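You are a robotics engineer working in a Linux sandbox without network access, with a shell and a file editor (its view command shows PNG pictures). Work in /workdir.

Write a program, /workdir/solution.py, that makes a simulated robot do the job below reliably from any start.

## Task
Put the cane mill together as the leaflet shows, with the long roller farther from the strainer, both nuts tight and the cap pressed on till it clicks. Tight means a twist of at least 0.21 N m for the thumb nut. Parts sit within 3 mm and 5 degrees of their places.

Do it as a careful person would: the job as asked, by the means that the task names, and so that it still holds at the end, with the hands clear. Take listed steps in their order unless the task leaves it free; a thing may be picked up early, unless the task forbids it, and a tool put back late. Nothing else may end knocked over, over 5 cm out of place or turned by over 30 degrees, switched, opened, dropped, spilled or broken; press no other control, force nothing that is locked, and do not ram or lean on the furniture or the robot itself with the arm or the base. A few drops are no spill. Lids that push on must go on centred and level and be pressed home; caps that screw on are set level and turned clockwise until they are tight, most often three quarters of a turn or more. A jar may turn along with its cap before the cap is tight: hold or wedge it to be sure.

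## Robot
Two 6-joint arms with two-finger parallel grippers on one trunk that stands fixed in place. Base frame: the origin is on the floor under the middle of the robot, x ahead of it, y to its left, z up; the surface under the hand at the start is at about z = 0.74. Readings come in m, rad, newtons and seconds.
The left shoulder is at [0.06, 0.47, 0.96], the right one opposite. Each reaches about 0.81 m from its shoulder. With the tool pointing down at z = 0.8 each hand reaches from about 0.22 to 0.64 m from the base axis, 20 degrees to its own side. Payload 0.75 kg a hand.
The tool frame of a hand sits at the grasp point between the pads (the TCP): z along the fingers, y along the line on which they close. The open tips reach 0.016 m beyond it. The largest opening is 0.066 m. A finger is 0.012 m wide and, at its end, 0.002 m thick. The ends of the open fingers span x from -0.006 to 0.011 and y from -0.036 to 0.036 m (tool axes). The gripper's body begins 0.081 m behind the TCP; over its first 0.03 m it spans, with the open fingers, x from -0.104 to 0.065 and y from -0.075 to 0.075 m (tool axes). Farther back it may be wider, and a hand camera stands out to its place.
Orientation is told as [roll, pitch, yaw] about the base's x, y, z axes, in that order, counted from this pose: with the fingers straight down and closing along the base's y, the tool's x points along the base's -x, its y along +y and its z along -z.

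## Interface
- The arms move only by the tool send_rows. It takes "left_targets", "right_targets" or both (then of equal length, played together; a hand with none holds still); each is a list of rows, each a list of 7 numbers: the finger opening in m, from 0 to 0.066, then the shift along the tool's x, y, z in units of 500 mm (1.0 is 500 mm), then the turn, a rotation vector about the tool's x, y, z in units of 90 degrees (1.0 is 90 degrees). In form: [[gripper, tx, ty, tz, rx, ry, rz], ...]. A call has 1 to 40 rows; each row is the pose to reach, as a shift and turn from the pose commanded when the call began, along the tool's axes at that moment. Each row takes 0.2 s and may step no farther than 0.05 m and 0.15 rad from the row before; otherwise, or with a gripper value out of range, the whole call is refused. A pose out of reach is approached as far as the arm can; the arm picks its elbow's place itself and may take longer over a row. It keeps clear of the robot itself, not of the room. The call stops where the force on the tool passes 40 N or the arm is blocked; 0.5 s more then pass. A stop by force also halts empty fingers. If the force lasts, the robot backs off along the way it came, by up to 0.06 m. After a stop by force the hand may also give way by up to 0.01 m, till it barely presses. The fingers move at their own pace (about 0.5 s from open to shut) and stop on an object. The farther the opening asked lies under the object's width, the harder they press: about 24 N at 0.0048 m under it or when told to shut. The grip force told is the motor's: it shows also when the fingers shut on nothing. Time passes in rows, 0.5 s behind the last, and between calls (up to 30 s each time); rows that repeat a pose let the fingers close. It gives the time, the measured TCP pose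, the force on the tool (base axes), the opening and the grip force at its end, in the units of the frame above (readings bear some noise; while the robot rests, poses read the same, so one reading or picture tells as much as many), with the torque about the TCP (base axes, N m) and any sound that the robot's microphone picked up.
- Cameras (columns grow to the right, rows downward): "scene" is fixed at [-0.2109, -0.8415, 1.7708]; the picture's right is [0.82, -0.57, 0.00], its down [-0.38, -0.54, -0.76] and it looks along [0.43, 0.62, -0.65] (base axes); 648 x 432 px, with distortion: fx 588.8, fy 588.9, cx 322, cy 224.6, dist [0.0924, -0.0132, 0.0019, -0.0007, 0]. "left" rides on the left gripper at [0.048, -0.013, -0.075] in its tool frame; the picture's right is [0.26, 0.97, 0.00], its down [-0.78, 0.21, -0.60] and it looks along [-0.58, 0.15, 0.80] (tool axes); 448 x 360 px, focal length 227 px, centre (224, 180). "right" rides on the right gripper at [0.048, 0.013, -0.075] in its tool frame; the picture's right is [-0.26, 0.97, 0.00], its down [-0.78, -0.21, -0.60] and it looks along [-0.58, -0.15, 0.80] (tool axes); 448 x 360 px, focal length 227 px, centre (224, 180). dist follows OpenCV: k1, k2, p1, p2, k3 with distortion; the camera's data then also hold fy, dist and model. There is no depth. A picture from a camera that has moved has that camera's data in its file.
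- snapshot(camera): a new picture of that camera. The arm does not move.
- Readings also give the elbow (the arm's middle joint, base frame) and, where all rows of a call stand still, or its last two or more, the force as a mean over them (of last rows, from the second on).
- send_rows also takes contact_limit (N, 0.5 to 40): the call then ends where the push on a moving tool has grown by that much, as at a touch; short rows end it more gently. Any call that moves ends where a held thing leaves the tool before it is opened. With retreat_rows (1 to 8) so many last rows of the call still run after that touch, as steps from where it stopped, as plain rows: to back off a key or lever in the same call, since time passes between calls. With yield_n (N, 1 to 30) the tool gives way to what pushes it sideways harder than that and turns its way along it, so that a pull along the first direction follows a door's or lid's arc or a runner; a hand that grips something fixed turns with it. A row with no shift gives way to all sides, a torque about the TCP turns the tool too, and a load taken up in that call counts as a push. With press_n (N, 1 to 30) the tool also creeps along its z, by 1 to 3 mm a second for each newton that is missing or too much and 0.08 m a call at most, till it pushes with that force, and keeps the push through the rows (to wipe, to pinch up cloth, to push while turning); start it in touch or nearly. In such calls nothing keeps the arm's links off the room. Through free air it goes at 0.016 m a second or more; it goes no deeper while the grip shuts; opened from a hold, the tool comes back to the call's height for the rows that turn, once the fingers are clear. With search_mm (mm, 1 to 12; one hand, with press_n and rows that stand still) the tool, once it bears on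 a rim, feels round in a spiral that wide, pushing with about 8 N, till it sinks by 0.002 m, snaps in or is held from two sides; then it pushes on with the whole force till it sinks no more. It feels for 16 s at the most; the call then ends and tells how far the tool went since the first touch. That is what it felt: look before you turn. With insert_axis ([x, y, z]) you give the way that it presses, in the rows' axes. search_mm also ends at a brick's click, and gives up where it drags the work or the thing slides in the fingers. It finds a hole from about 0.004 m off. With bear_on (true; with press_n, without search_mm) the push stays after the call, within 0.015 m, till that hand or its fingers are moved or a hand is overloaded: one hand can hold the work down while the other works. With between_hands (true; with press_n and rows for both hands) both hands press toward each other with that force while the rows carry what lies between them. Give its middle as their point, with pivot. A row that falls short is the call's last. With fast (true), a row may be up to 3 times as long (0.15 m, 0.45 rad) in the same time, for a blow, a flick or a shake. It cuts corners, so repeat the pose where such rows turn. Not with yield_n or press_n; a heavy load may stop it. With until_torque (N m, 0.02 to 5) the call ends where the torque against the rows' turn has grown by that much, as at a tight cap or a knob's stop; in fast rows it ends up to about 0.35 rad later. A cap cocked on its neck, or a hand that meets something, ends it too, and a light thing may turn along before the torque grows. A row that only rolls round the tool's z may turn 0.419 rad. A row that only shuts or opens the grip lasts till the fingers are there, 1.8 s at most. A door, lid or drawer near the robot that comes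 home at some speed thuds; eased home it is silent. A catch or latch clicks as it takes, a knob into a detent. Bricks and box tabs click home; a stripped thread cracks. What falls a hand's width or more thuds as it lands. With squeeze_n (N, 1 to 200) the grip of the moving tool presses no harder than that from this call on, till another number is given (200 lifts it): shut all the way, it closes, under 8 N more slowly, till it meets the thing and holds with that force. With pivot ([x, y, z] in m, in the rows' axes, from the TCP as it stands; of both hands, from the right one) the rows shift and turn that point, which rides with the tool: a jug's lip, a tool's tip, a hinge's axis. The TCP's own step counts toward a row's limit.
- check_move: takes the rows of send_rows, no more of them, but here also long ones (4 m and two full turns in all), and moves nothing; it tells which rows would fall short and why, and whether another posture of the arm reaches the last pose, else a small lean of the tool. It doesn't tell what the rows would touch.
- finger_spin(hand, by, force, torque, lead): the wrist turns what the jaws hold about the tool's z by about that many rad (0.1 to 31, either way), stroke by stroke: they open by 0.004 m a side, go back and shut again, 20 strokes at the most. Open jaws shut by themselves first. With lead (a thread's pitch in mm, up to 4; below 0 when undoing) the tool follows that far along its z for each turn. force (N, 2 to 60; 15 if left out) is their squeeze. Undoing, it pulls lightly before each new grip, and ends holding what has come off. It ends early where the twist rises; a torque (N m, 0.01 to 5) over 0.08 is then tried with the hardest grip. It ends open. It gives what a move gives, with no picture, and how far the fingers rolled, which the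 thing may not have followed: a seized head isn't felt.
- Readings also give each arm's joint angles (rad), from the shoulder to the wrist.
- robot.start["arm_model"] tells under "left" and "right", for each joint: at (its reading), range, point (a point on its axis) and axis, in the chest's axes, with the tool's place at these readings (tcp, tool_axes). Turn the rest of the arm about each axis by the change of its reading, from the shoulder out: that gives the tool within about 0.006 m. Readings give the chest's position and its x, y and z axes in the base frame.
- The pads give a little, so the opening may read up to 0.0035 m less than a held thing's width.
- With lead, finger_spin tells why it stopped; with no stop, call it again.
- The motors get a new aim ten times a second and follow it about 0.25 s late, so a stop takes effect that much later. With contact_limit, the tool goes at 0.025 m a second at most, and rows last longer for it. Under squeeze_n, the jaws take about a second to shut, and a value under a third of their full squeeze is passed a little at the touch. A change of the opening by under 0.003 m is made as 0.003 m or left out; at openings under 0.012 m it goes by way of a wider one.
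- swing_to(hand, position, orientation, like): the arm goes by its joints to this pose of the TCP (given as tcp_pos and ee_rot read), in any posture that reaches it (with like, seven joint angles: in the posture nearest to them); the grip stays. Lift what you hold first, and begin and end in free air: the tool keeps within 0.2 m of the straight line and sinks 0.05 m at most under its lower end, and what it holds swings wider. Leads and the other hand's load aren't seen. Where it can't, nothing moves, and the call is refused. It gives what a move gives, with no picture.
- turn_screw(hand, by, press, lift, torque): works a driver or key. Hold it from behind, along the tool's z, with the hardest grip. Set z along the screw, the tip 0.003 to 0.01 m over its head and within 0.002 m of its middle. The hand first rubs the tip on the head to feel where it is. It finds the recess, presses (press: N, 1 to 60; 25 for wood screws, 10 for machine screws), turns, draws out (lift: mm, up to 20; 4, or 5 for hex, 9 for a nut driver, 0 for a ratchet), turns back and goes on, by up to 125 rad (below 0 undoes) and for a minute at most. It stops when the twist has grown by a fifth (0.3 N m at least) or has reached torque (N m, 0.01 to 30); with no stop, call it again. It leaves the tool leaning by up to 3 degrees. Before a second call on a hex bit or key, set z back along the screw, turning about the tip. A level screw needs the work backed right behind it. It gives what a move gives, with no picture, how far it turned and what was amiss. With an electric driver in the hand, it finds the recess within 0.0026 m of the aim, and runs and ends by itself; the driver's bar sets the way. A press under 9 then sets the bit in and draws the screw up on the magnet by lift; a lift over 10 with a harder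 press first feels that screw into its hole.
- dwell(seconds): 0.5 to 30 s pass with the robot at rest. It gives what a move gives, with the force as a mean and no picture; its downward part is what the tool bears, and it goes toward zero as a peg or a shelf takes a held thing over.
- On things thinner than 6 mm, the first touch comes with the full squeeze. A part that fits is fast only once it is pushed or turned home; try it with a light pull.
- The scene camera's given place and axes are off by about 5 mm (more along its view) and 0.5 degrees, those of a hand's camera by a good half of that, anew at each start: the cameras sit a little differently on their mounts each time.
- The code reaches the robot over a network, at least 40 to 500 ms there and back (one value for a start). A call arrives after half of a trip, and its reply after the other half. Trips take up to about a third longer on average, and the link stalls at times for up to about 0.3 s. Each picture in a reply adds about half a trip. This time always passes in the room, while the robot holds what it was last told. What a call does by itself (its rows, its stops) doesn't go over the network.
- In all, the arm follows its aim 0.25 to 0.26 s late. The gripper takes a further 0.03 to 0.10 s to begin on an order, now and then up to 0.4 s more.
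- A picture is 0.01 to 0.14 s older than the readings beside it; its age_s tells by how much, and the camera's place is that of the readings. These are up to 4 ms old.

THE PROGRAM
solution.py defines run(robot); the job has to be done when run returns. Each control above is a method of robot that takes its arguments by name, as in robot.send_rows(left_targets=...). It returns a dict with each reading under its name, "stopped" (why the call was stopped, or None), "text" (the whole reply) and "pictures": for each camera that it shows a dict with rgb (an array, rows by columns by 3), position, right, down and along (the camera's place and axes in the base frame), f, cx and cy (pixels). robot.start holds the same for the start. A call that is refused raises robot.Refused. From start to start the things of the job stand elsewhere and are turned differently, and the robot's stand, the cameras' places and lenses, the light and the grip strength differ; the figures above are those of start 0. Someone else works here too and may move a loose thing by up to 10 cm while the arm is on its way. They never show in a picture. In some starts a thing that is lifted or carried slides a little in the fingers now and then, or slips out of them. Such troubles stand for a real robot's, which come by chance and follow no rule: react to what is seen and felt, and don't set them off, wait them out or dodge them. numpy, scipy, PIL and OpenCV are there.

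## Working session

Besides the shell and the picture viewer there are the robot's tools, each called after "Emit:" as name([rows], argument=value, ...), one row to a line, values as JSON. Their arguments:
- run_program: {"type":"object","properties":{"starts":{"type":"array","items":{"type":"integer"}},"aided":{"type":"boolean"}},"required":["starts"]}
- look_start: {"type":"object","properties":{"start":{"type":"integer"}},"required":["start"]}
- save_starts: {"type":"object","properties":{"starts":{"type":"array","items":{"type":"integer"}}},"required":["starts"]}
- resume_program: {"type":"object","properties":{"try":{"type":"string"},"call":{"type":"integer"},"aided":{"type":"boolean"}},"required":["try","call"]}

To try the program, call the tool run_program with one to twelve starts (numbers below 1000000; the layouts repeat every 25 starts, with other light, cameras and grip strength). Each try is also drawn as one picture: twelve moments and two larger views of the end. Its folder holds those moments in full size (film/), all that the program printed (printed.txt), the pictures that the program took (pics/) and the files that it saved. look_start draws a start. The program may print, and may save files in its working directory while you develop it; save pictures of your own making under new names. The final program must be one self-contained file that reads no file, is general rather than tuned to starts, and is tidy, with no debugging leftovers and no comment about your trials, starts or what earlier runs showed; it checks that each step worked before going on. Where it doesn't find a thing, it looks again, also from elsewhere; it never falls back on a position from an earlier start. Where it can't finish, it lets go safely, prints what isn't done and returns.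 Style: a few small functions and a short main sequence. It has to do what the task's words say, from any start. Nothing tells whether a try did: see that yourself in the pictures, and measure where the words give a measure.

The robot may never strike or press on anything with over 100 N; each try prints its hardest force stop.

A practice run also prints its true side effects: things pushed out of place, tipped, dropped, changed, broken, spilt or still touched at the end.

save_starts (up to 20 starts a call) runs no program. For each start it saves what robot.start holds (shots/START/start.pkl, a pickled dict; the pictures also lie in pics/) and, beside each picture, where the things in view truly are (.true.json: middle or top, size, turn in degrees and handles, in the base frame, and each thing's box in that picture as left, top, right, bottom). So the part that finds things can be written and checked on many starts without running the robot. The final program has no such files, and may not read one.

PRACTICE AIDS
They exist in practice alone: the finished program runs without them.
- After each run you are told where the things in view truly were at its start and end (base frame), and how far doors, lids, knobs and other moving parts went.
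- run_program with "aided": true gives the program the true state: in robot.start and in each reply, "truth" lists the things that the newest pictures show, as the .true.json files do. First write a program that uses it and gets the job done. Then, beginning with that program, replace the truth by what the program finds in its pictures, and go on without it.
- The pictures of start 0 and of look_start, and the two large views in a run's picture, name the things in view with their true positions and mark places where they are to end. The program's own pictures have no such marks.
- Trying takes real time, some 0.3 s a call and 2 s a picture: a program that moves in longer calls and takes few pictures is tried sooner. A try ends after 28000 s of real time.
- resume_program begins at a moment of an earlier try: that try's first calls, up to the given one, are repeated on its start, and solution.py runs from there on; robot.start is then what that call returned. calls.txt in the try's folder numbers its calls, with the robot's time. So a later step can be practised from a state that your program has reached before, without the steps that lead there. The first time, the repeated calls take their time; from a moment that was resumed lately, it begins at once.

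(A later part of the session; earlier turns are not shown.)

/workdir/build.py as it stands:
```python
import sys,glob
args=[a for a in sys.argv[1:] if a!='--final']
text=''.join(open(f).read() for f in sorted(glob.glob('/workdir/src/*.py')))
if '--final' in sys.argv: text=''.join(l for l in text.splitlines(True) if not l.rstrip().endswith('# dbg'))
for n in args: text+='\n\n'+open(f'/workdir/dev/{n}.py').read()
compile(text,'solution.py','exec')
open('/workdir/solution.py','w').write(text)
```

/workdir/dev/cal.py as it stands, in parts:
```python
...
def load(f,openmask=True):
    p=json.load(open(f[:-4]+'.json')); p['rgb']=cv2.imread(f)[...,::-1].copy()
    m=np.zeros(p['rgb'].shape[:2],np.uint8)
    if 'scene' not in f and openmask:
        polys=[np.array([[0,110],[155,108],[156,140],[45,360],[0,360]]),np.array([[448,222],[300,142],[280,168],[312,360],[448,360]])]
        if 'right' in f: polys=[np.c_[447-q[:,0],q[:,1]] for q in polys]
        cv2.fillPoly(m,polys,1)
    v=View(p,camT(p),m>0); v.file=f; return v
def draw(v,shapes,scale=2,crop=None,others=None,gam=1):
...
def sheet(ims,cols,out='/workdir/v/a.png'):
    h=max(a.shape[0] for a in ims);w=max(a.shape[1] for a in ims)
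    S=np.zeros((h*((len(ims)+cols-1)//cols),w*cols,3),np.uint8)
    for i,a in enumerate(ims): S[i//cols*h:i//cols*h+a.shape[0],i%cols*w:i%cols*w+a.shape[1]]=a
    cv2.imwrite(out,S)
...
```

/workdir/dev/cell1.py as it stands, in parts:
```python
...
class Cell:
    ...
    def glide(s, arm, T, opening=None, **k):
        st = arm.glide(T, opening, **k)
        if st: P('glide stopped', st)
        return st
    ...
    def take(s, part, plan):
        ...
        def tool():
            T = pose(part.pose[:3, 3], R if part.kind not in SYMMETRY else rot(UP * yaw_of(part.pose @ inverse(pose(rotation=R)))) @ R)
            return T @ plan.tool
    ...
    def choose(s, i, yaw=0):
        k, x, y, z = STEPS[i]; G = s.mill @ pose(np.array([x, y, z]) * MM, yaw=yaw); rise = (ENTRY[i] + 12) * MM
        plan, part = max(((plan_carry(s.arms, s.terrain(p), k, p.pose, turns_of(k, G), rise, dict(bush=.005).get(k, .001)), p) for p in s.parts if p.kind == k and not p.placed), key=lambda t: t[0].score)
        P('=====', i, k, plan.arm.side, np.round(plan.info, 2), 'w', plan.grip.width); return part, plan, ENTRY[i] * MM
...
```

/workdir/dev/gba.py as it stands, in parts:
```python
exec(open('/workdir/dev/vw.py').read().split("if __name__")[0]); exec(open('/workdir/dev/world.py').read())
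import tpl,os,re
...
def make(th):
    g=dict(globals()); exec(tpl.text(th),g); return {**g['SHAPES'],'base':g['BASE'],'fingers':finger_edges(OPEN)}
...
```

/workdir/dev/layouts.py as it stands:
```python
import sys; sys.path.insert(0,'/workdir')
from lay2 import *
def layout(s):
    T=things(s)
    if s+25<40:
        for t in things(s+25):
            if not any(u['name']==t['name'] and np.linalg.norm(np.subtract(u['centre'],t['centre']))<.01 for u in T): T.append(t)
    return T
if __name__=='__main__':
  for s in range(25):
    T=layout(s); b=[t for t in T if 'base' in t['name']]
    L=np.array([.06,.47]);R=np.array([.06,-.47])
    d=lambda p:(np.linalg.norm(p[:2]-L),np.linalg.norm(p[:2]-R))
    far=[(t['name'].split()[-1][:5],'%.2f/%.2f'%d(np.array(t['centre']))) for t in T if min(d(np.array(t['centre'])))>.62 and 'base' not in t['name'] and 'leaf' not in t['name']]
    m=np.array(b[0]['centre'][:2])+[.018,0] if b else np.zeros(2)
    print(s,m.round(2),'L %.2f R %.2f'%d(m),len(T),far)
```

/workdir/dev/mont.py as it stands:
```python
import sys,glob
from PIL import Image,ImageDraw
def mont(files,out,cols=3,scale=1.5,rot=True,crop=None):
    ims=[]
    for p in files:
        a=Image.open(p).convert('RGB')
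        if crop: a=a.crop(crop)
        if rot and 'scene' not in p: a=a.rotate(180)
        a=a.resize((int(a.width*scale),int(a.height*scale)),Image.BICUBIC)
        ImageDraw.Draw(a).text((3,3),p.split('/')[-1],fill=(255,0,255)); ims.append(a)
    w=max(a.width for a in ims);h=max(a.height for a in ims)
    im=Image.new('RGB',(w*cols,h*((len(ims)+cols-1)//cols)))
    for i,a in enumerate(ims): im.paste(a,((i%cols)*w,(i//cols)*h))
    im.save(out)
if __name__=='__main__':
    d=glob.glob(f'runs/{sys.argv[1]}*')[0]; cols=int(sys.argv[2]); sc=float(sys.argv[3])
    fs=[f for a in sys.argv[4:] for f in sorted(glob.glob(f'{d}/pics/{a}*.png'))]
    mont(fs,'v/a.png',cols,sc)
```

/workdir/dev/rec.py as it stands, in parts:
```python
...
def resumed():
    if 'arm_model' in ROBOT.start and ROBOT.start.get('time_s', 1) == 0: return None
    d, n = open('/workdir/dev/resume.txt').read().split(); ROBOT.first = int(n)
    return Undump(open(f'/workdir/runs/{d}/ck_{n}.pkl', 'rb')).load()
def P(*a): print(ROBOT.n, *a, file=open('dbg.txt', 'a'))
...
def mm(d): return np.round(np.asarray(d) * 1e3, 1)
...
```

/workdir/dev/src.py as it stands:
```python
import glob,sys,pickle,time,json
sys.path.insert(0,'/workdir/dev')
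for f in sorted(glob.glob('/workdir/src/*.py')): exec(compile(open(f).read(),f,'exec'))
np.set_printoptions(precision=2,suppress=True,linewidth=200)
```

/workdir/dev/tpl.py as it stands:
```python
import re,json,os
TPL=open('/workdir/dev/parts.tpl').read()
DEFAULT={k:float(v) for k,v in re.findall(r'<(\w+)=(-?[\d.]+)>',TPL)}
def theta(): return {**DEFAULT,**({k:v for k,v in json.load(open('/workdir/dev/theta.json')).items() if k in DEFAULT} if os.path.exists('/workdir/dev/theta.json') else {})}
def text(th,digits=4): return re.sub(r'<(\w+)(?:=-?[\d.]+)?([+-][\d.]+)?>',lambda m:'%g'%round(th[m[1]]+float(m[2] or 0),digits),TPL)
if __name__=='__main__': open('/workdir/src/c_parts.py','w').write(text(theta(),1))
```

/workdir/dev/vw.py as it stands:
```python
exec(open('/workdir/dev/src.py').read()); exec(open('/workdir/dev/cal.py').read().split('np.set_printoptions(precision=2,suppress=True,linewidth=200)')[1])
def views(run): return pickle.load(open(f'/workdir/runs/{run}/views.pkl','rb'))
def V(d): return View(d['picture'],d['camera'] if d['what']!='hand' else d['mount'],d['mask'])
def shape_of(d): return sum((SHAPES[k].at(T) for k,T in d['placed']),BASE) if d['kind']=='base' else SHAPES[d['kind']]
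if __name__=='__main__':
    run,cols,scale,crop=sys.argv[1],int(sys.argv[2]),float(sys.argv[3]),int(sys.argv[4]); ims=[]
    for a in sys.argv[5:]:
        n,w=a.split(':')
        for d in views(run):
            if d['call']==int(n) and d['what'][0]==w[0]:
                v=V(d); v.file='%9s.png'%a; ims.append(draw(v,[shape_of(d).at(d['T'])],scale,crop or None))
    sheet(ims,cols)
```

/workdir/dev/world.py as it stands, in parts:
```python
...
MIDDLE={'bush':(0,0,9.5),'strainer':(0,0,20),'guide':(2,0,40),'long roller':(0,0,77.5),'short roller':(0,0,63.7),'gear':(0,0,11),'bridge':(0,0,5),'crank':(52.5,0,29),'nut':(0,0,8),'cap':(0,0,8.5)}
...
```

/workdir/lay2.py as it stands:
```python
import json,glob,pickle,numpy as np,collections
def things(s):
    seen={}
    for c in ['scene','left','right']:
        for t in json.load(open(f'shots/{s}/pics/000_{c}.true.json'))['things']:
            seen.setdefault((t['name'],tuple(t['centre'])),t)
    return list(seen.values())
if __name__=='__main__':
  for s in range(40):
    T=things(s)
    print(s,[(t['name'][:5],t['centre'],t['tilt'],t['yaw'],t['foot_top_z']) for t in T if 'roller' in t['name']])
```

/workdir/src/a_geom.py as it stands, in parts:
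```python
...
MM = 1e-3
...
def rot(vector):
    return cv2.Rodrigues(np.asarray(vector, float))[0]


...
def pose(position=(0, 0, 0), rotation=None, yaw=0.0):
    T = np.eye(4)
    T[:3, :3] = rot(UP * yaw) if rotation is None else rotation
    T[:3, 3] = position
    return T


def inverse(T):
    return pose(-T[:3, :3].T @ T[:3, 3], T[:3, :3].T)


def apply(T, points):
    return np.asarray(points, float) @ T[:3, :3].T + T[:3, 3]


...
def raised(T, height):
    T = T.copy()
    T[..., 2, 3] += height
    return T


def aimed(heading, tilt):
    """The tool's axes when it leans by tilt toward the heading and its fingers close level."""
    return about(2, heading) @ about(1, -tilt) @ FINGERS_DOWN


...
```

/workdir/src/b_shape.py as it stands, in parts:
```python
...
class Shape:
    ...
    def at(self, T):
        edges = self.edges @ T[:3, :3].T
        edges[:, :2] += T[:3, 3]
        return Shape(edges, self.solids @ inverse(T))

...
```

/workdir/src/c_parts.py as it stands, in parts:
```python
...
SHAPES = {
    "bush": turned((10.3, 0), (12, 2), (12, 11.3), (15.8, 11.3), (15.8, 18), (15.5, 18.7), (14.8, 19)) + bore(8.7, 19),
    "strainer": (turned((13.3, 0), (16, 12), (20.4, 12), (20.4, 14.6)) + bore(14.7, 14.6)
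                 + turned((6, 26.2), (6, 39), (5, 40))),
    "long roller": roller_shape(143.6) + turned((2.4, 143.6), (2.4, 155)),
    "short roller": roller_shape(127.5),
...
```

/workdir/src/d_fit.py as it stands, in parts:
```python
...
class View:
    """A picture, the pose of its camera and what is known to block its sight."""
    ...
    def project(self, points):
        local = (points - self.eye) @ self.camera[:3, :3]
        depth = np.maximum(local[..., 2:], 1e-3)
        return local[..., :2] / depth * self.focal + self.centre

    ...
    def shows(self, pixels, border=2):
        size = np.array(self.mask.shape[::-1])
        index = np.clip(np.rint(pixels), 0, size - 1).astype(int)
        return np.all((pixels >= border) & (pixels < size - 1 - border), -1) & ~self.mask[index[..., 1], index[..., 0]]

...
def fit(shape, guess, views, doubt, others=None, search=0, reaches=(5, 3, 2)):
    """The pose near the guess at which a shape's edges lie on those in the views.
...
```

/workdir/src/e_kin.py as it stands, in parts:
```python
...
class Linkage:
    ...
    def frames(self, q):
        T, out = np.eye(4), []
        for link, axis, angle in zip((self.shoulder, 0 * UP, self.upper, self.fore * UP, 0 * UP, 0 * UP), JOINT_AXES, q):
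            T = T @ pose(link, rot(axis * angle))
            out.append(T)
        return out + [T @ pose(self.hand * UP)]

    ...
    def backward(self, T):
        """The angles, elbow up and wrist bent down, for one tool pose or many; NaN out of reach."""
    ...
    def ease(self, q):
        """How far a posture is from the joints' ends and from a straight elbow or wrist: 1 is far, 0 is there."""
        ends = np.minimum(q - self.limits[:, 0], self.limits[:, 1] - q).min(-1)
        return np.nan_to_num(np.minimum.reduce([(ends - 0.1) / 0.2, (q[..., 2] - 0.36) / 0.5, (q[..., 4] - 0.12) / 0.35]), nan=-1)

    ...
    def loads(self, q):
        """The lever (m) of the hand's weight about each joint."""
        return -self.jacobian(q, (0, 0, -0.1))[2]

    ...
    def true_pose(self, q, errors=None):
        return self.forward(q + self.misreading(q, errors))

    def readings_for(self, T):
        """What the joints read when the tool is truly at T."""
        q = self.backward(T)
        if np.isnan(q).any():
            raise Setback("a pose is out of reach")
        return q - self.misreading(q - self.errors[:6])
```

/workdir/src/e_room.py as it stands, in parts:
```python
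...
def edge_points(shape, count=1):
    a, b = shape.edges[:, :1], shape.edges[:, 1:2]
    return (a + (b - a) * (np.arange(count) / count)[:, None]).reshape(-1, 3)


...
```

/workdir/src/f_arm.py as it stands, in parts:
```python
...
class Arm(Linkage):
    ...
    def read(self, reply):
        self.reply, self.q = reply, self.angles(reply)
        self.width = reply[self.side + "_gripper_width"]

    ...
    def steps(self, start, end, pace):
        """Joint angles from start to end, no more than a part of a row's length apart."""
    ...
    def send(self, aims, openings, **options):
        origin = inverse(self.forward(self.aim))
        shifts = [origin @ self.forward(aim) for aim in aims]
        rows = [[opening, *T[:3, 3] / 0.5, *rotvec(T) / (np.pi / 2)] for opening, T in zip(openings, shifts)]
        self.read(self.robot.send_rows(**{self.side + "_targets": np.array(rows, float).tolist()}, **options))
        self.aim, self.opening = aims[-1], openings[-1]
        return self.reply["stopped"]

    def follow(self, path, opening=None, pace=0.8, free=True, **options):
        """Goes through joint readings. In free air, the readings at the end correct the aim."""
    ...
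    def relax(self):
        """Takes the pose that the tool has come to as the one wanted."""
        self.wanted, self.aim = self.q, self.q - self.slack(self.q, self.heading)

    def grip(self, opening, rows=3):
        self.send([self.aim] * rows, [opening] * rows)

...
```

```bash
cd /workdir/dev && cat >> gba.py <<'E'
S=make(th); best={}
for sh in shots:
    K=arms[sh['arm']]; v=sh['v']; v.camera=K.true_pose(sh['q'])@K.mount
    for o in sh['names']:
        if o[1] in SHAPES and not sh['blind']:
            T=objs[o][1]; c=apply(T,np.array(MIDDLE[o[1]])*MM); u=v.project(edge_points(S[o[1]].at(T)))
            if v.shows(u).mean()>.9: best.setdefault(o[1],[]).append((np.linalg.norm(c-v.eye),len(best.get(o[1],[])),v,T))
out=[]
for k in SHAPES:
    for _,_,v,T in sorted(best[k],key=lambda t:t[:2])[:6]: out.append((k,dict(rgb=v.rgb,f=v.focal[0],cx=v.centre[0]+.5,cy=v.centre[1]+.5),v.camera,v.mask,T))
pickle.dump(out,open('/workdir/dev/closeups.pkl','wb'))
E
cat > close.py <<'E'
exec(open('/workdir/dev/vw.py').read().split("if __name__")[0])
C=pickle.load(open('/workdir/dev/closeups.pkl','rb')); ims=[]; size=int(sys.argv[2])
for a in sys.argv[3:]:
    k,n=a.split(':'); k,p,cam,m,T=[c for c in C if c[0].startswith(k)][int(n)]; v=View(p,cam,m)
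    T,f,c=fit(SHAPES[k],T,[v],[.001]*3+[.003,.003,.02],search=3); S=SHAPES[k].at(T); u=v.project(edge_points(S)); sc=size*.85/np.ptp(u,axis=0).max()
    ims.append(draw(v,[S],sc,size,gam=.7))
sheet(ims,int(sys.argv[1]))
E
timeout 570 python gba.py 6 005_start0 006_start0 006_start1 006_start8 017_start0 017_start1 009_start0 014_start2 2>&1 | grep "^stub"; python tpl.py; python close.py 4 380 long:0 short:0 short:3 strainer:0 guide:0 guide:2 gear:0 nut:0 cap:0 crank:0 bridge:0 bush:0
```

```text
stub=5.9(-1.1) r0=17.1(+0.1) roll=23.7(-0.0) r1=77.3(+0.3?) rollb=22.6(-0.1) r2=82.2(+4.2) neck=7.8(+0.2) n1=106.7(+4.7) sq=5.1(-0.3) seat=27.0(-0.1) post=92.1(-0.3) deck=43.4(-0.6) bx0=-74.5(+0.5) bx1=57.8(-0.2) by=115.2(+0.4) bz0=4.6(-0.1) bz1=38.4(-0.4) rim=48.7(-0.7) drain=16.9(+0.0) dx=-46.2(+0.3) dy=-71.9(+0.5) sp=4.7(-0.1) sp1=96.2(-0.8) spz=29.6(-0.4) boss=19.0(-0.1) bossz=57.7(-0.8) seatr=13.4(+0.0) pin=2.8(-0.0) pinz=56.5(-0.5) px=-51.0(+0.1) py=27.0(-0.1) pr=8.9(-0.0) pz=135.8(-1.3) stud=3.8(-0.0) sz=159.8(-0.7) bu=11.7(-0.3) bu0=10.7(-0.6) fl=15.7(-0.1) fl1=17.8(-0.2) fl2=15.0(+0.2) bu1=19.0(-0.0) bub=8.8(+0.1) s0=13.8(+0.5) s1=16.7(+0.7?) sz1=11.8(-0.2) s2=20.5(+0.1) sz2=14.3(-0.3) s3=14.7(-0.0) s4=6.0(+0.0) sz3=25.9(-0.3) sz4=38.6(-0.4) lsq=144.7(+1.1) lp=2.5(+0.1) ltop=155.2(+0.2) ssq=127.3(-0.2) gx0=-13.0(-0.1) gx1=17.1(+0.2) gy=36.9(-0.1) gz=5.2(+2.7) gx2=13.4(+0.2) gy2=25.8(-0.1) gtop=79.5(-0.5) gh=3.6(+0.1) ghy=27.0(-0.1) gf0=16.8(+0.2) gf1=20.2(-0.1) gfx=3.0(+0.2) gfz=54.3(-0.3) brx=23.9(-0.1) bry=109.7(-0.3) brz=10.6(+0.3) brh=11.7(-0.1) brs=26.9(-0.2) brp=4.6(+0.4) brq=91.9(-0.5) nu0=14.4(-0.1) nu1=15.2(-0.0) nz0=5.2(-0.3) nz1=15.0(-1.0) nub=4.1(-0.2) ge0=21.5(+0.2) ge1=30.3(+0.1) gez=9.0(-0.5) hub=13.1(+0.1) hubz=20.7(-1.3) gsq=5.8(+0.1) ch=13.2(-0.1) chz=15.7(+0.1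) csq=5.6(-0.1) cl=113.0(-1.5?) cw=8.3(-0.1) cz=7.4(+0.4) k0=6.6(-2.1?) k1=10.6(-0.1) kz1=10.1(-0.9?) kz2=50.2(-0.3?) k3=6.9(-0.1) kz3=57.3(-0.7) kx=106.9(-1.4) cap=12.2(+0.2) capz=14.0(-1.5) cap2=10.4(-0.6?) capz2=15.2(-1.3?)
```

View /workdir/v/a.png

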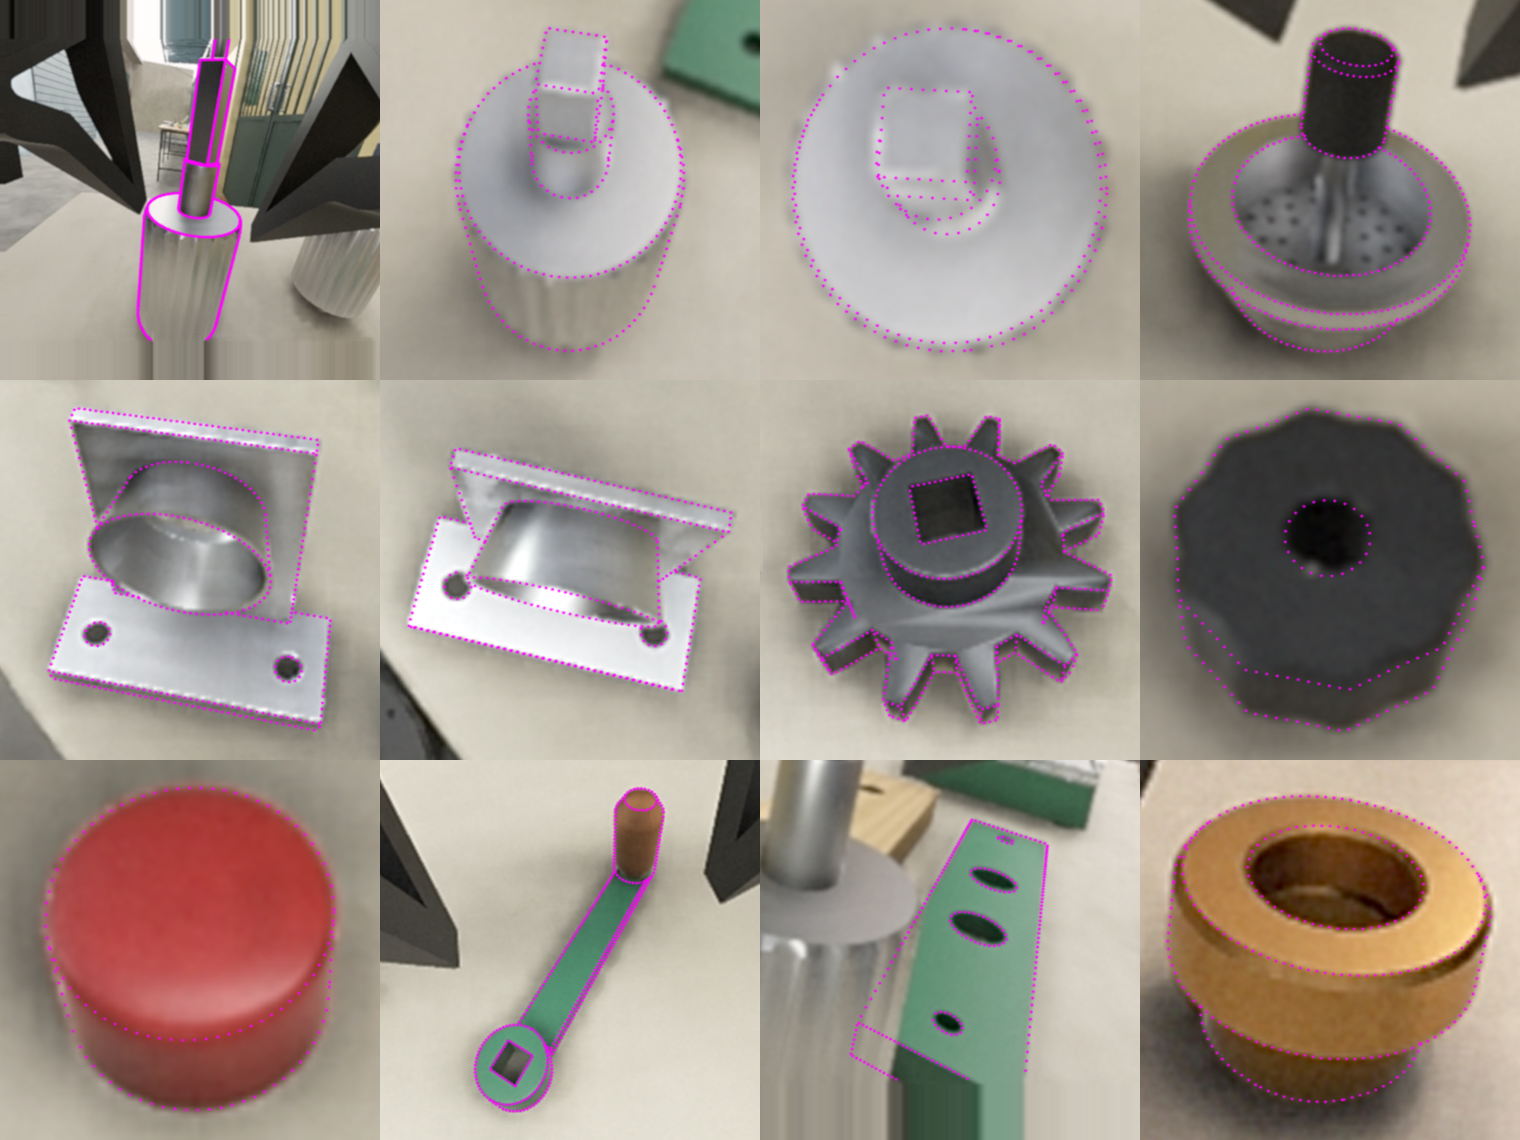

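```bash
cd /workdir && python - <<'E'
import pickle
L=pickle.load(open('runs/017_start1/log.pkl','rb'))
for i in range(140,147):
    n,k,r=L[i]
    if n=='send_rows': print(i,len(k['left_targets']),[round(x,3) for x in k['left_targets'][-1]],r['left_tcp_pos'],r['left_joint angles'],r['left_wrist_force'],r['stopped'],[t['centre'] for t in r['truth'] if 'short' in t['name']])
for x in L[146][1]['left_targets'][:6]: print([round(a,3) for a in x])
E
ls runs/017_start1/film
```

```text
140 7 [0.027, 0.062, 0.0, 0.041, -0.006, -0.015, 0.003] [0.645, 0.1593, 0.8652] [0.365, 0.815, 0.0, 1.477, 2.283, 0.565, -2.456] [-6.1, 3.2, 3.0] None [[0.634, 0.138, 0.804]]
142 7 [0.027, 0.024, 0.004, -0.001, 0.01, 0.011, 0.001] [0.6421, 0.1599, 0.8554] [0.36, 0.831, 0.0, 1.475, 2.241, 0.574, -2.442] [-4.4, 1.1, 2.1] None [[0.634, 0.138, 0.804]]
143 4 [0.0, 0.0, 0.0, 0.0, 0.0, 0.0, 0.0] [0.6428, 0.1608, 0.855] [0.358, 0.831, 0.0, 1.473, 2.239, 0.574, -2.438] [-4.6, 1.8, 2.4] None [[0.633, 0.138, 0.804]]
144 6 [0.0, -0.096, -0.003, -0.033, -0.002, -0.014, 0.006] [0.6374, 0.1625, 0.8552] [0.356, 0.808, 0.0, 1.487, 2.157, 0.55, -2.347] [9.5, -4.0, -12.9] None [[0.627, 0.141, 0.804]]
146 40 [0.0, -0.277, -0.405, -0.004, -0.358, -0.037, -0.167] [0.6371, 0.1633, 0.8554] [0.356, 0.806, 0.0, 1.491, 2.154, 0.548, -2.346] [-0.7, 0.2, -0.6] stopped in row 4 (left hand): the arm was blocked; the commanded pose is now the measured one [[0.627, 0.142, 0.804]]
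[0.0, -0.073, -0.001, -0.018, -0.003, -0.033, 0.016]
[0.0, -0.145, -0.004, -0.039, -0.007, -0.065, 0.032]
[0.0, -0.216, -0.009, -0.064, -0.01, -0.098, 0.048]
[0.0, -0.285, -0.016, -0.093, -0.014, -0.13, 0.064]
[0.0, -0.353, -0.024, -0.125, -0.017, -0.163, 0.08]
[0.0, -0.418, -0.035, -0.161, -0.02, -0.195, 0.096]
00_0s.png
01_19s.png
02_38s.png
03_52s.png
04_71s.png
05_94s.png
06_116s.png
07_143s.png
08_169s.png
09_193s.png
10_233s.png
11_275s.png
```

```bash
cd /workdir
python -c "
import sys,glob;sys.path.insert(0,'dev')
from mont import mont
mont(['runs/017_start1/film/11_275s.png'],'v/b.png',1,1.3,rot=False)
"; python -c "
from PIL import Image; print(Image.open('/workdir/runs/017_start1/film.png').size)"
```

```text
(1280, 1000)
```

View /workdir/runs/017_start1/film.png

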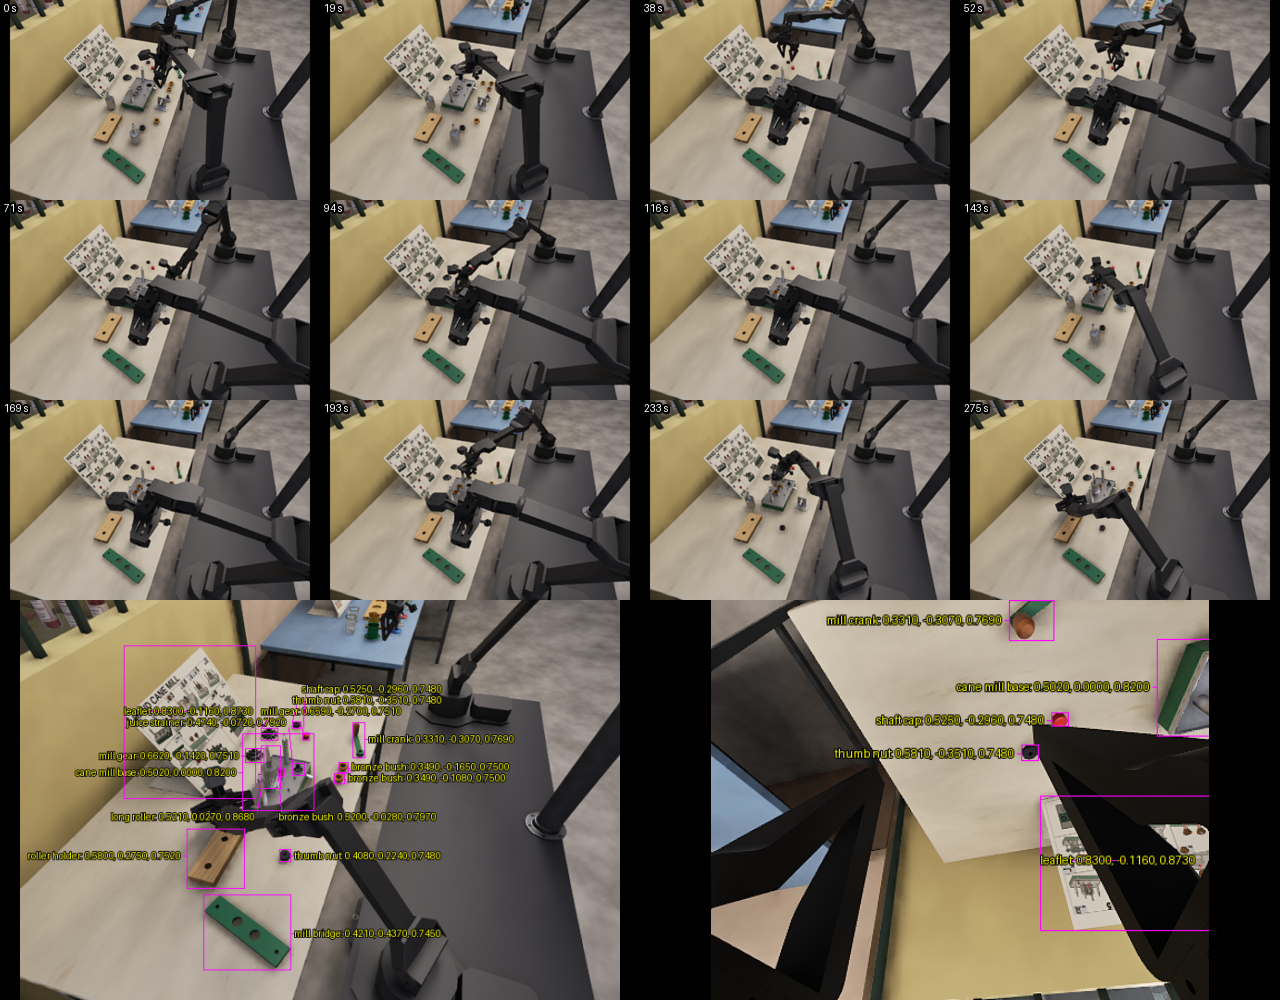

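```bash
cd /workdir && python - <<'E'
import pickle,numpy as np
for run,rng in (('017_start0',[38,39,98,99,123,124,126,127,129,130]),('017_start1',[66,67,119,120,122,123,125,126,134,135,136])):
    L=pickle.load(open(f'runs/{run}/log.pkl','rb'))
    for i in rng:
        n,k,r=L[i]
        if n=='send_rows': print(i,len(k['left_targets']),r['left_tcp_pos'],r.get('left_mean force'),r['left_wrist_torque'],r['left_joint angles'])
E
cd dev; python fine.py 017 0 left 122 130 | cut -c1-4,100-160; python fine.py 017 1 left 118 144 | cut -c1-4,100-160
```

```text
38 4 [0.2864, 0.371, 0.7679] [-2.12, 0.93, 4.46] [0.09, 0.05, 0.05] [0.717, 0.403, 0.0, 2.297, -0.508, 0.867, 2.628]
39 7 [0.2855, 0.3717, 0.7954] [0.57, 0.1, -4.47] [-0.17, -0.1, -0.05] [0.717, 0.311, 0.0, 2.3, -0.475, 0.949, 2.576]
98 4 [0.6014, 0.1028, 0.7849] [-2.69, 1.66, 3.98] [0.14, 0.14, 0.05] [0.644, 0.949, 0.0, 1.094, -0.312, 0.543, 0.391]
99 6 [0.6008, 0.104, 0.8101] [-0.47, 0.46, -3.79] [-0.06, -0.15, -0.05] [0.642, 0.902, 0.0, 1.087, -0.281, 0.602, 0.356]
123 4 [0.3672, 0.447, 0.8244] [-0.12, -0.8, 3.91] [0.12, 0.18, 0.12] [0.466, 0.271, 0.0, 2.276, -0.831, 0.922, 2.271]
124 6 [0.3665, 0.4463, 0.8488] [0.04, 0.26, -10.26] [-0.14, -0.12, -0.09] [0.466, 0.201, 0.0, 2.258, -0.775, 0.988, 2.182]
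126 22 [0.4663, 0.0282, 0.922] [-2.78, 4.22, -5.78] [0.1, 0.13, 0.14] [1.025, 0.846, 0.0, 0.836, -0.648, 1.349, 1.314]
127 6 [0.4725, 0.0303, 0.8962] [0.67, -1.51, -3.57] [0.08, 0.14, 0.11] [1.016, 0.883, 0.0, 0.853, -0.66, 1.309, 1.346]
129 5 [0.4733, 0.0288, 0.8922] [0.85, -1.65, -3.97] [0.1, 0.19, 0.09] [1.016, 0.885, 0.0, 0.866, -0.663, 1.288, 1.354]
66 4 [0.3598, 0.1631, 0.7738] [-3.5, 2.53, 3.26] [-0.02, 0.1, 0.01] [0.56, 0.513, 0.0, 2.107, 1.377, 0.541, -2.166]
67 6 [0.3582, 0.1636, 0.8006] [4.12, -2.55, -4.56] [0.04, -0.08, 0.08] [0.56, 0.433, 0.0, 2.112, 1.246, 0.564, -2.019]
119 4 [0.4234, 0.3125, 0.8264] [-1.43, -0.41, 4.84] [0.02, 0.13, 0.01] [0.124, 0.3, 0.0, 2.309, 1.548, 0.592, -2.265]
120 6 [0.4201, 0.313, 0.8473] [-0.3, -0.65, -10.29] [0.12, -0.01, 0.08] [0.124, 0.227, 0.0, 2.302, 1.398, 0.604, -2.094]
122 34 [0.5222, 0.0391, 0.9191] [-2.2, 2.79, -5.0] [-0.07, 0.02, -0.07] [0.904, 0.785, 0.0, 0.963, -0.6, 1.035, 1.183]
123 6 [0.5242, 0.044, 0.8884] [0.85, -1.7, -4.02] [0.08, 0.15, 0.11] [0.899, 0.81, 0.0, 1.025, -0.634, 0.97, 1.232]
125 5 [0.523, 0.0439, 0.8838] [-2.44, 3.52, -4.55] [-0.06, 0.1, -0.02] [0.901, 0.817, 0.0, 1.025, -0.635, 0.97, 1.239]
135 3 [0.5266, 0.0429, 0.8649] [-0.78, 0.79, 0.02] [0.1, 0.08, 0.11] [0.901, 0.846, 0.0, 1.044, -0.684, 0.923, 1.297]
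136 9 [0.5266, 0.0403, 0.9715] [-0.46, 0.81, -3.4] [-0.1, -0.11, -0.07] [0.901, 0.75, 0.0, 0.864, -0.579, 1.129, 1.101]
122 e    1.2  -10.4   -5.6  -12.9    6.1    8.3 | creep 0.0
123 e    1.8  -10.2   -4.9   -8.5    2.4    9.6 | creep 0.0
124 e    2.8   32.8    2.6  -12.5   -6.9    6.0 | creep 6.6
126 e   -0.6    6.7    4.5  -10.6    2.5   -0.9 | creep 0.0
127 e   -2.8   18.5  -23.0  -10.8   18.6    7.6 | creep 9.1
129 e    2.8   14.0  -13.7  -15.4    9.0    7.9 | creep 3.6
118 e   -5.9  -12.8   -3.5    9.3   14.0  -17.6 | creep 0.0
119 e   -5.6  -10.4   -3.7   -8.6   13.8   -4.5 | creep 0.0
120 e   -6.5   34.5   10.1   -2.3    3.9    0.3 | creep 8.4
122 e   -1.9    3.5    4.5  -14.5    2.0    2.1 | creep 0.0
123 e   -2.1    2.0   -2.2  -14.8    1.8    4.2 | creep 3.6
125 e    4.8    5.0   -1.7  -21.4    5.7    9.0 | creep 3.4
127 e    4.0    4.6    1.1  -14.2    5.4    1.6 | creep 0.0
128 e    2.1    4.6   -1.5  -12.5    6.7    3.1 | creep 0.0
129 e   -2.0    6.4   -4.3  -18.0    8.8   12.6 | creep 0.0
130 e   -1.1   -1.8   -9.5  -14.2   12.6   16.4 | creep 0.0
131 e    2.1    9.1   -0.3  -16.5    4.6    7.7 | creep 0.0
132 e    0.7    3.8   -5.7  -17.8   13.5   11.7 | creep 0.0
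133 e    0.9    4.1   -9.6  -19.7   14.9   16.4 | creep 2.1
135 e    0.3    3.5   -5.0   -4.7    4.3    5.8 | creep 0.0
136 e    1.2   38.5   -0.6    2.2    4.4   -1.8 | creep 3.2
138 e   -2.2  -12.0   -4.5   22.4   -1.8  -28.1 | creep 3.1
140 e    0.2  -10.5    6.3    1.8   -5.6  -16.5 | creep 2.9
142 e   -5.0  -11.2    3.9    3.8   -9.3  -11.9 | creep 0.0
143 e   -3.4   -9.8    2.7    3.1   -9.0  -12.9 | creep 0.0
144 e   -3.3   72.5   -5.1    9.9   -0.1  -11.7 | creep 3.4
```

```bash
cd /workdir; grep "#ck" runs/017_start1/dbg.txt | tail -3; grep "#ck" runs/017_start0/dbg.txt | tail -3; cat > dev/x11.py <<'E'
def experiment(robot):
    st = resumed(); c, part, plan = st['c'], st['part'], st['plan']; arm = plan.arm
    R = aimed(0, plan.grip.tilts[0] * 0 + np.arccos(-arm.tool[2, 2])); P('tilt', np.degrees(np.arccos(-arm.tool[2, 2])))
    q = arm.q.copy(); q[2] -= .1; q[4] += .1; P(arm.follow([q], pace=.3)); q = arm.q.copy(); q[1] -= .25; P(arm.follow([q], pace=.3), arm.q - q)
    for r in (.5, .56, .6, .63, .66, .69):
        P(arm.follow([arm.readings_for(pose([.06 + .42, .47, 1.12], R))], pace=.5))
        T = pose([.06 + r, .47, .9], R)
        if arm.ease(arm.backward(T)) < -.1: P('no reach'); break
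        P(arm.follow([arm.readings_for(raised(T, .05)), arm.readings_for(T)], pace=.5)); q0 = arm.q; a0 = arm.aim; log = []
        for d in (.04, .07, .1, .14):
            a = a0.copy(); a[1] -= d; stp = arm.send(arm.steps(arm.aim, a, .25) + [a] * 4, [0.] * (len(arm.steps(arm.aim, a, .25)) + 4)); log.append((d, round(q0[1] - arm.q[1], 3), arm.reply['left_wrist_force'][2], bool(stp)))
            if stp: break
        P('r', r, 'lever', np.round(arm.loads(q0)[1:3], 3), 'q', np.round(q0[1:3], 2), log); arm.heading[1] = -1; arm.relax()
        q = arm.q.copy(); q[2] += .25; q[4] -= .25; P(arm.follow([q], pace=.4))
E
python build.py rec world cell1 x11; echo "017_start1 129" > dev/resume.txt; python - <<'E'
import sys; sys.path.insert(0,'dev')
from layouts import *
L=np.array([.06,.47]);R=np.array([.06,-.47])
for s in range(25):
    T=layout(s); d=lambda p:'%.2f/%.2f'%(np.linalg.norm(p[:2]-L),np.linalg.norm(p[:2]-R)); b=[t for t in T if 'base' in t['name']]
    m=np.array(b[0]['centre'][:2])+[.018,0] if b else np.zeros(2)
    print(s,m.round(2),d(m+[0,.027]),d(m-[0,.027]),[(t['name'][0],d(np.array(t['centre'])),t['tilt']) for t in T if t['name'].endswith('roller')])
E
```

```text
112 #ck step
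129 #ck hover
137 #ck step
117 #ck step
136 #ck hover
140 #ck stuck
0 [0.47 0.  ] 0.60/0.64 0.64/0.60 [('l', '0.30/0.97', 0), ('s', '0.42/1.02', 0)]
1 [0.52 0.  ] 0.64/0.68 0.68/0.64 [('l', '0.39/0.85', 0), ('s', '0.66/0.84', 0)]
2 [0.52 0.  ] 0.64/0.68 0.68/0.64 [('l', '0.46/0.86', 0), ('s', '0.78/0.71', 0)]
3 [ 0.52 -0.05] 0.67/0.64 0.71/0.61 [('l', '0.68/0.93', 0), ('s', '0.36/0.92', 0)]
4 [0.47 0.  ] 0.60/0.64 0.64/0.60 [('l', '0.33/0.79', 0), ('s', '0.30/0.95', 0)]
5 [ 0.42 -0.1 ] 0.65/0.54 0.70/0.50 [('l', '0.35/0.72', 0), ('s', '0.50/0.81', 90)]
6 [0.47 0.  ] 0.60/0.64 0.64/0.60 [('l', '0.32/0.78', 0), ('s', '0.38/0.80', 0)]
7 [ 0.47 -0.05] 0.64/0.61 0.68/0.57 [('l', '0.67/0.96', 0), ('s', '0.47/0.74', 0)]
8 [0.42 0.1 ] 0.50/0.70 0.54/0.65 [('l', '0.56/0.85', 0), ('s', '0.23/0.90', 0)]
9 [0.47 0.05] 0.57/0.68 0.61/0.64 [('l', '0.65/0.84', 0), ('s', '0.25/0.98', 0)]
10 [0.47 0.05] 0.57/0.68 0.61/0.64 [('l', '0.40/0.65', 0), ('s', '0.41/0.93', 0)]
11 [ 0.52 -0.1 ] 0.71/0.61 0.75/0.57 [('l', '0.65/0.71', 65), ('s', '0.79/0.74', 0)]
12 [0.42 0.  ] 0.57/0.61 0.61/0.57 [('l', '0.69/0.87', 0), ('s', '0.39/0.74', 90)]
13 [ 0.47 -0.05] 0.64/0.61 0.68/0.57 [('l', '0.32/0.80', 0), ('s', '0.43/0.86', 0)]
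14 [0.52 0.  ] 0.64/0.68 0.68/0.64 [('l', '0.31/0.85', 0), ('s', '0.48/0.83', 0)]
15 [ 0.47 -0.05] 0.64/0.61 0.68/0.57 [('l', '0.34/0.79', 0), ('s', '0.70/0.74', 0)]
16 [0.42 0.2 ] 0.43/0.78 0.47/0.74 [('l', '0.61/1.01', 0), ('s', '0.59/1.14', 0)]
17 [0.42 0.  ] 0.57/0.61 0.61/0.57 [('l', '0.69/0.65', 0), ('s', '0.31/0.76', 0)]
18 [ 0.47 -0.1 ] 0.68/0.57 0.72/0.53 [('l', '0.48/0.99', 90), ('s', '0.69/0.73', 90)]
19 [0.57 0.  ] 0.68/0.71 0.71/0.68 [('l', '0.49/0.84', 0), ('s', '0.73/0.84', 0)]
20 [0. 0.] 0.45/0.50 0.50/0.45 [('l', '0.49/1.07', 0), ('s', '0.43/0.68', 0)]
21 [ 0.52 -0.05] 0.67/0.64 0.71/0.61 [('l', '0.49/0.88', 90), ('s', '0.40/0.80', 0)]
22 [0.52 0.05] 0.61/0.71 0.64/0.67 [('l', '0.61/1.03', 0), ('s', '0.65/0.85', 0)]
23 [ 0.47 -0.05] 0.64/0.61 0.68/0.57 [('l', '0.70/0.76', 0), ('s', '0.42/0.97', 0)]
24 [ 0.52 -0.05] 0.67/0.64 0.71/0.61 [('l', '0.61/0.75', 70), ('s', '0.33/0.78', 0)]
```

Emit:
resume_program(try="017_start1", call=129, aided=true)

```text
start 1: the program ran to its end; ended at 343 s after 44 calls; force stops 2, the hardest at 40 N; side effects: none; picture: runs/018_start1/film.png
truly, at the start (base frame, m): bronze bush middle [0.405, -0.154, 0.75], turned -21.0 degrees; bronze bush middle [0.348, 0.16, 0.75], turned -15.0 degrees; bronze bush middle [0.349, -0.108, 0.75], turned -161.0 degrees; bronze bush middle [0.349, -0.165, 0.75], turned -8.0 degrees; juice strainer middle [0.337, -0.023, 0.76], turned -158.0 degrees; feed guide middle [0.355, 0.055, 0.78], turned 176.0 degrees; long roller middle [0.412, 0.306, 0.818], turned -33.0 degrees; mill gear middle [0.662, -0.142, 0.751], turned 153.0 degrees; short roller middle [0.634, 0.138, 0.804], turned -169.0 degrees; mill gear middle [0.659, -0.27, 0.751], turned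 125.0 degrees; mill bridge middle [0.421, 0.437, 0.745], turned 162.0 degrees; mill crank middle [0.331, -0.307, 0.769], turned -68.0 degrees; thumb nut middle [0.408, 0.224, 0.748], turned 14.0 degrees; thumb nut middle [0.581, -0.351, 0.748], turned -102.0 degrees; shaft cap middle [0.525, -0.296, 0.748], turned 61.0 degrees; cane mill base middle [0.502, 0.0, 0.82], turned -90.0 degrees
truly, at the end (base frame, m): bronze bush middle [0.523, 0.038, 0.797], turned 18.0 degrees; bronze bush middle [0.526, -0.016, 0.797], turned 18.0 degrees; bronze bush middle [0.349, -0.108, 0.75], turned -161.0 degrees; bronze bush middle [0.349, -0.165, 0.75], turned -8.0 degrees; juice strainer middle [0.482, -0.063, 0.792], turned 15.0 degrees; feed guide middle [0.355, 0.055, 0.78], turned 176.0 degrees; long roller middle [0.587, 0.164, 0.764], turned 99.0 degrees; mill gear middle [0.662, -0.142, 0.751], turned 153.0 degrees; short roller middle [0.634, 0.137, 0.804], turned -169.0 degrees; mill gear middle [0.659, -0.27, 0.751], turned 125.0 degrees; mill bridge middle [0.421, 0.437, 0.745], turned 162.0 degrees; mill crank middle [0.331, -0.307, 0.769], turned -68.0 degrees; thumb nut middle [0.408, 0.224, 0.748], turned 14.0 degrees; thumb nut middle [0.581, -0.351, 0.748], turned -102.0 degrees; shaft cap middle [0.525, -0.296, 0.748], turned 61.0 degrees; roller holder middle [0.584, 0.279, 0.752], turned -90.0 degrees
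calls 173 real s 74 cpu 0
```

```bash
cd /workdir && cut -c1-220 runs/018_start1/dbg.txt | grep -v "None$"
```

```text
129 tilt 41.69053926425387
131 stopped in row 6 (left hand): the arm was blocked; the commanded pose is now the measured one [ 0.   0.2 -0.  -0.  -0.  -0. ]
132 stopped in row 5 (left hand): the force on the tool passed its limit at 40 N (the readings are from after the stop); the commanded pose is now the measured one
133 stopped in row 7 (left hand): the force on the tool passed its limit at 40 N (the readings are from after the stop); the commanded pose is now the measured one
137 r 0.5 lever [0.6 0.3] q [0.7 1.2] [(0.04, np.float64(-0.006), -7.7, False), (0.07, np.float64(-0.005), -9.2, False), (0.1, np.float64(-0.004), -11.2, False), (0.14, np.float64(-0.001), -3.8, True)]
139 stopped in row 7 (left hand): the held thing left the tool; the commanded pose is now the measured one
144 r 0.56 lever [0.5 0.3] q [0.4 1.7] [(0.04, np.float64(-0.0), -3.0, False), (0.07, np.float64(0.029), -2.8, False), (0.1, np.float64(0.058), -1.5, False), (0.14, np.float64(0.099), -1.5, False)]
151 r 0.6 lever [0.5 0.3] q [0.5 1.5] [(0.04, np.float64(-0.0), -2.3, False), (0.07, np.float64(0.028), -1.1, False), (0.1, np.float64(0.06), -1.2, False), (0.14, np.float64(0.102), -1.5, False)]
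158 r 0.63 lever [0.6 0.3] q [0.6 1.4] [(0.04, np.float64(-0.001), -1.9, False), (0.07, np.float64(0.026), -1.5, False), (0.1, np.float64(0.056), -1.6, False), (0.14, np.float64(0.099), -1.0, False)]
165 r 0.66 lever [0.6 0.3] q [0.7 1.2] [(0.04, np.float64(0.0), -1.3, False), (0.07, np.float64(0.028), -2.0, False), (0.1, np.float64(0.055), -2.7, False), (0.14, np.float64(0.098), -1.3, False)]
172 r 0.69 lever [0.6 0.4] q [0.8 0.9] [(0.04, np.float64(-0.0), -0.7, False), (0.07, np.float64(0.026), -0.8, False), (0.1, np.float64(0.058), -2.3, False), (0.14, np.float64(0.099), -0.6, False)]
```

```bash
cd /workdir && cat > dev/x11.py <<'E'
def experiment(robot):
    st = resumed(); c = st['c']; part, plan, entry = c.choose(3); c.take(part, plan); arm = plan.arm; P('tilt', plan.info)
    G = inverse(s_held(c)); arm.glide(raised(arm.tool, .12)); R0 = aimed(0, np.arccos(-arm.tool[2, 2]))
    for z, tilt in ((1.0, 0), (.92, 0), (1.0, .5)):
      R = rot([0, -tilt, 0]) @ R0
      for r in (.46, .5, .53, .56, .59, .62, .65, .68):
        if arm.follow([arm.readings_for(pose([.06 + .38, .47, 1.08], R))], pace=.4): P('stopped'); return
        T = pose([.06 + r, .47, z], R)
        if arm.ease(arm.backward(T)) < -.1: P('no reach'); break
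        if arm.follow([arm.readings_for(raised(T, .05)), arm.readings_for(T)], pace=.5): P('stopped out')
        q0 = arm.q; a0 = arm.aim; log = []
        for d in (.07, .12):
            a = a0.copy(); a[1] -= d; A = arm.steps(arm.aim, a, .25) + [a] * 4; stp = arm.send(A, [0.] * len(A)); log.append((d, round(float(q0[1] - arm.q[1]), 3), arm.reply['left_wrist_force'][2], bool(stp)))
            if stp: break
        F = np.array(arm.frames(q0))[:, 0, 3] - .06
        P('r', r, 'z', z, 'x', mm(F[[2, 4, 6]]), log); arm.heading[1] = -1; arm.relax()
        q = arm.q.copy(); q[2] += .25; q[4] -= .25; arm.follow([q], pace=.4)
        if log[-1][1] < .01: break
def s_held(c): return c.held
E
python build.py rec world cell1 x11; echo "017_start0 117" > dev/resume.txt
```

```text
(no output)
```

Emit:
resume_program(try="017_start0", call=117, aided=true)

```text
start 0: the program ran to its end; ended at 345 s after 40 calls; force stops 0; side effects: cm drive is still touched; cm drive does not stay where it was left; picture: runs/019_start0/film.png
truly, at the start (base frame, m): bronze bush middle [0.279, 0.368, 0.75], turned 166.0 degrees; bronze bush middle [0.26, 0.181, 0.75], turned 149.0 degrees; bronze bush middle [0.309, 0.099, 0.75], turned -133.0 degrees; bronze bush middle [0.314, -0.17, 0.75], turned 37.0 degrees; juice strainer middle [0.602, 0.102, 0.76], turned 83.0 degrees; feed guide middle [0.264, -0.047, 0.78], turned -53.0 degrees; long roller middle [0.364, 0.448, 0.818], turned 58.0 degrees; mill gear middle [0.473, -0.22, 0.751], turned 153.0 degrees; short roller middle [0.476, 0.466, 0.804], turned -76.0 degrees; mill gear middle [0.312, -0.312, 0.751], turned -151.0 degrees; mill bridge middle [0.447, 0.295, 0.745], turned -90.0 degrees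; mill crank middle [0.483, -0.418, 0.769], turned -38.0 degrees; thumb nut middle [0.35, 0.249, 0.748], turned -100.0 degrees; thumb nut middle [0.598, -0.006, 0.748], turned -81.0 degrees; shaft cap middle [0.482, -0.304, 0.748], turned 124.0 degrees; cane mill base middle [0.452, 0.0, 0.82], turned -90.0 degrees
truly, at the end (base frame, m): bronze bush middle [0.47, 0.026, 0.797], turned 90.0 degrees; bronze bush middle [0.47, -0.027, 0.797], turned 15.0 degrees; bronze bush middle [0.309, 0.099, 0.75], turned -133.0 degrees; bronze bush middle [0.314, -0.17, 0.75], turned 37.0 degrees; feed guide middle [0.264, -0.047, 0.78], turned -53.0 degrees; long roller middle [0.606, 0.474, 0.889], turned -10.0 degrees; mill gear middle [0.473, -0.22, 0.751], turned 153.0 degrees; short roller middle [0.476, 0.466, 0.804], turned -76.0 degrees; mill gear middle [0.312, -0.312, 0.751], turned -151.0 degrees; mill bridge middle [0.447, 0.295, 0.745], turned -90.0 degrees; mill crank middle [0.483, -0.418, 0.769], turned -38.0 degrees; thumb nut middle [0.35, 0.249, 0.748], turned -100.0 degrees; thumb nut middle [0.598, -0.006, 0.748], turned -81.0 degrees; shaft cap middle [0.482, -0.304, 0.748], turned 124.0 degrees; roller holder middle [0.53, 0.275, 0.752], turned -90.0 degrees
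calls 157 real s 100 cpu 1
```

```bash
cd /workdir && cut -c1-220 runs/019_start0/dbg.txt | grep -v "None$"
```

```text
117 ===== 3 long roller left [ 1.  1. 35.] w 0.046
119  see [  5.8  -0.9   1.3  -0.6  -6.8 -39.1] f 0.65 206
121  see [ 0.2  0.7  0.3  7.6 -1.6 25.7] f 0.70 414
123  grasp err [ 0.4 -0.3 -0.1  0.1 -0.4 -2.9] width 47.7
125  hand [ 0.9  0.  -0.6 -9.7 -0.2  3.2] f 0.70 374 w 47.7
125 tilt (np.float64(1.0), np.float64(1.0), np.float64(35.0))
130 r 0.46 z 1.0 x [ 61.2 346.3 457.5] [(0.07, 0.032, -4.3, False), (0.12, 0.083, -5.8, False)]
135 r 0.5 z 1.0 x [ 98.2 386.  497. ] [(0.07, 0.023, -8.5, False), (0.12, 0.077, -5.6, False)]
140 r 0.53 z 1.0 x [125.2 416.5 526.7] [(0.07, 0.023, -6.8, False), (0.12, 0.075, -6.2, False)]
145 r 0.56 z 1.0 x [153.1 446.7 556.5] [(0.07, 0.025, -6.5, False), (0.12, 0.074, -7.2, False)]
150 r 0.59 z 1.0 x [180.6 477.5 586.7] [(0.07, 0.024, -4.2, False), (0.12, 0.076, -4.7, False)]
155 r 0.62 z 1.0 x [202.3 502.  615.3] [(0.07, 0.018, -7.2, False), (0.12, 0.02, -3.8, True)]
157 stopped
```

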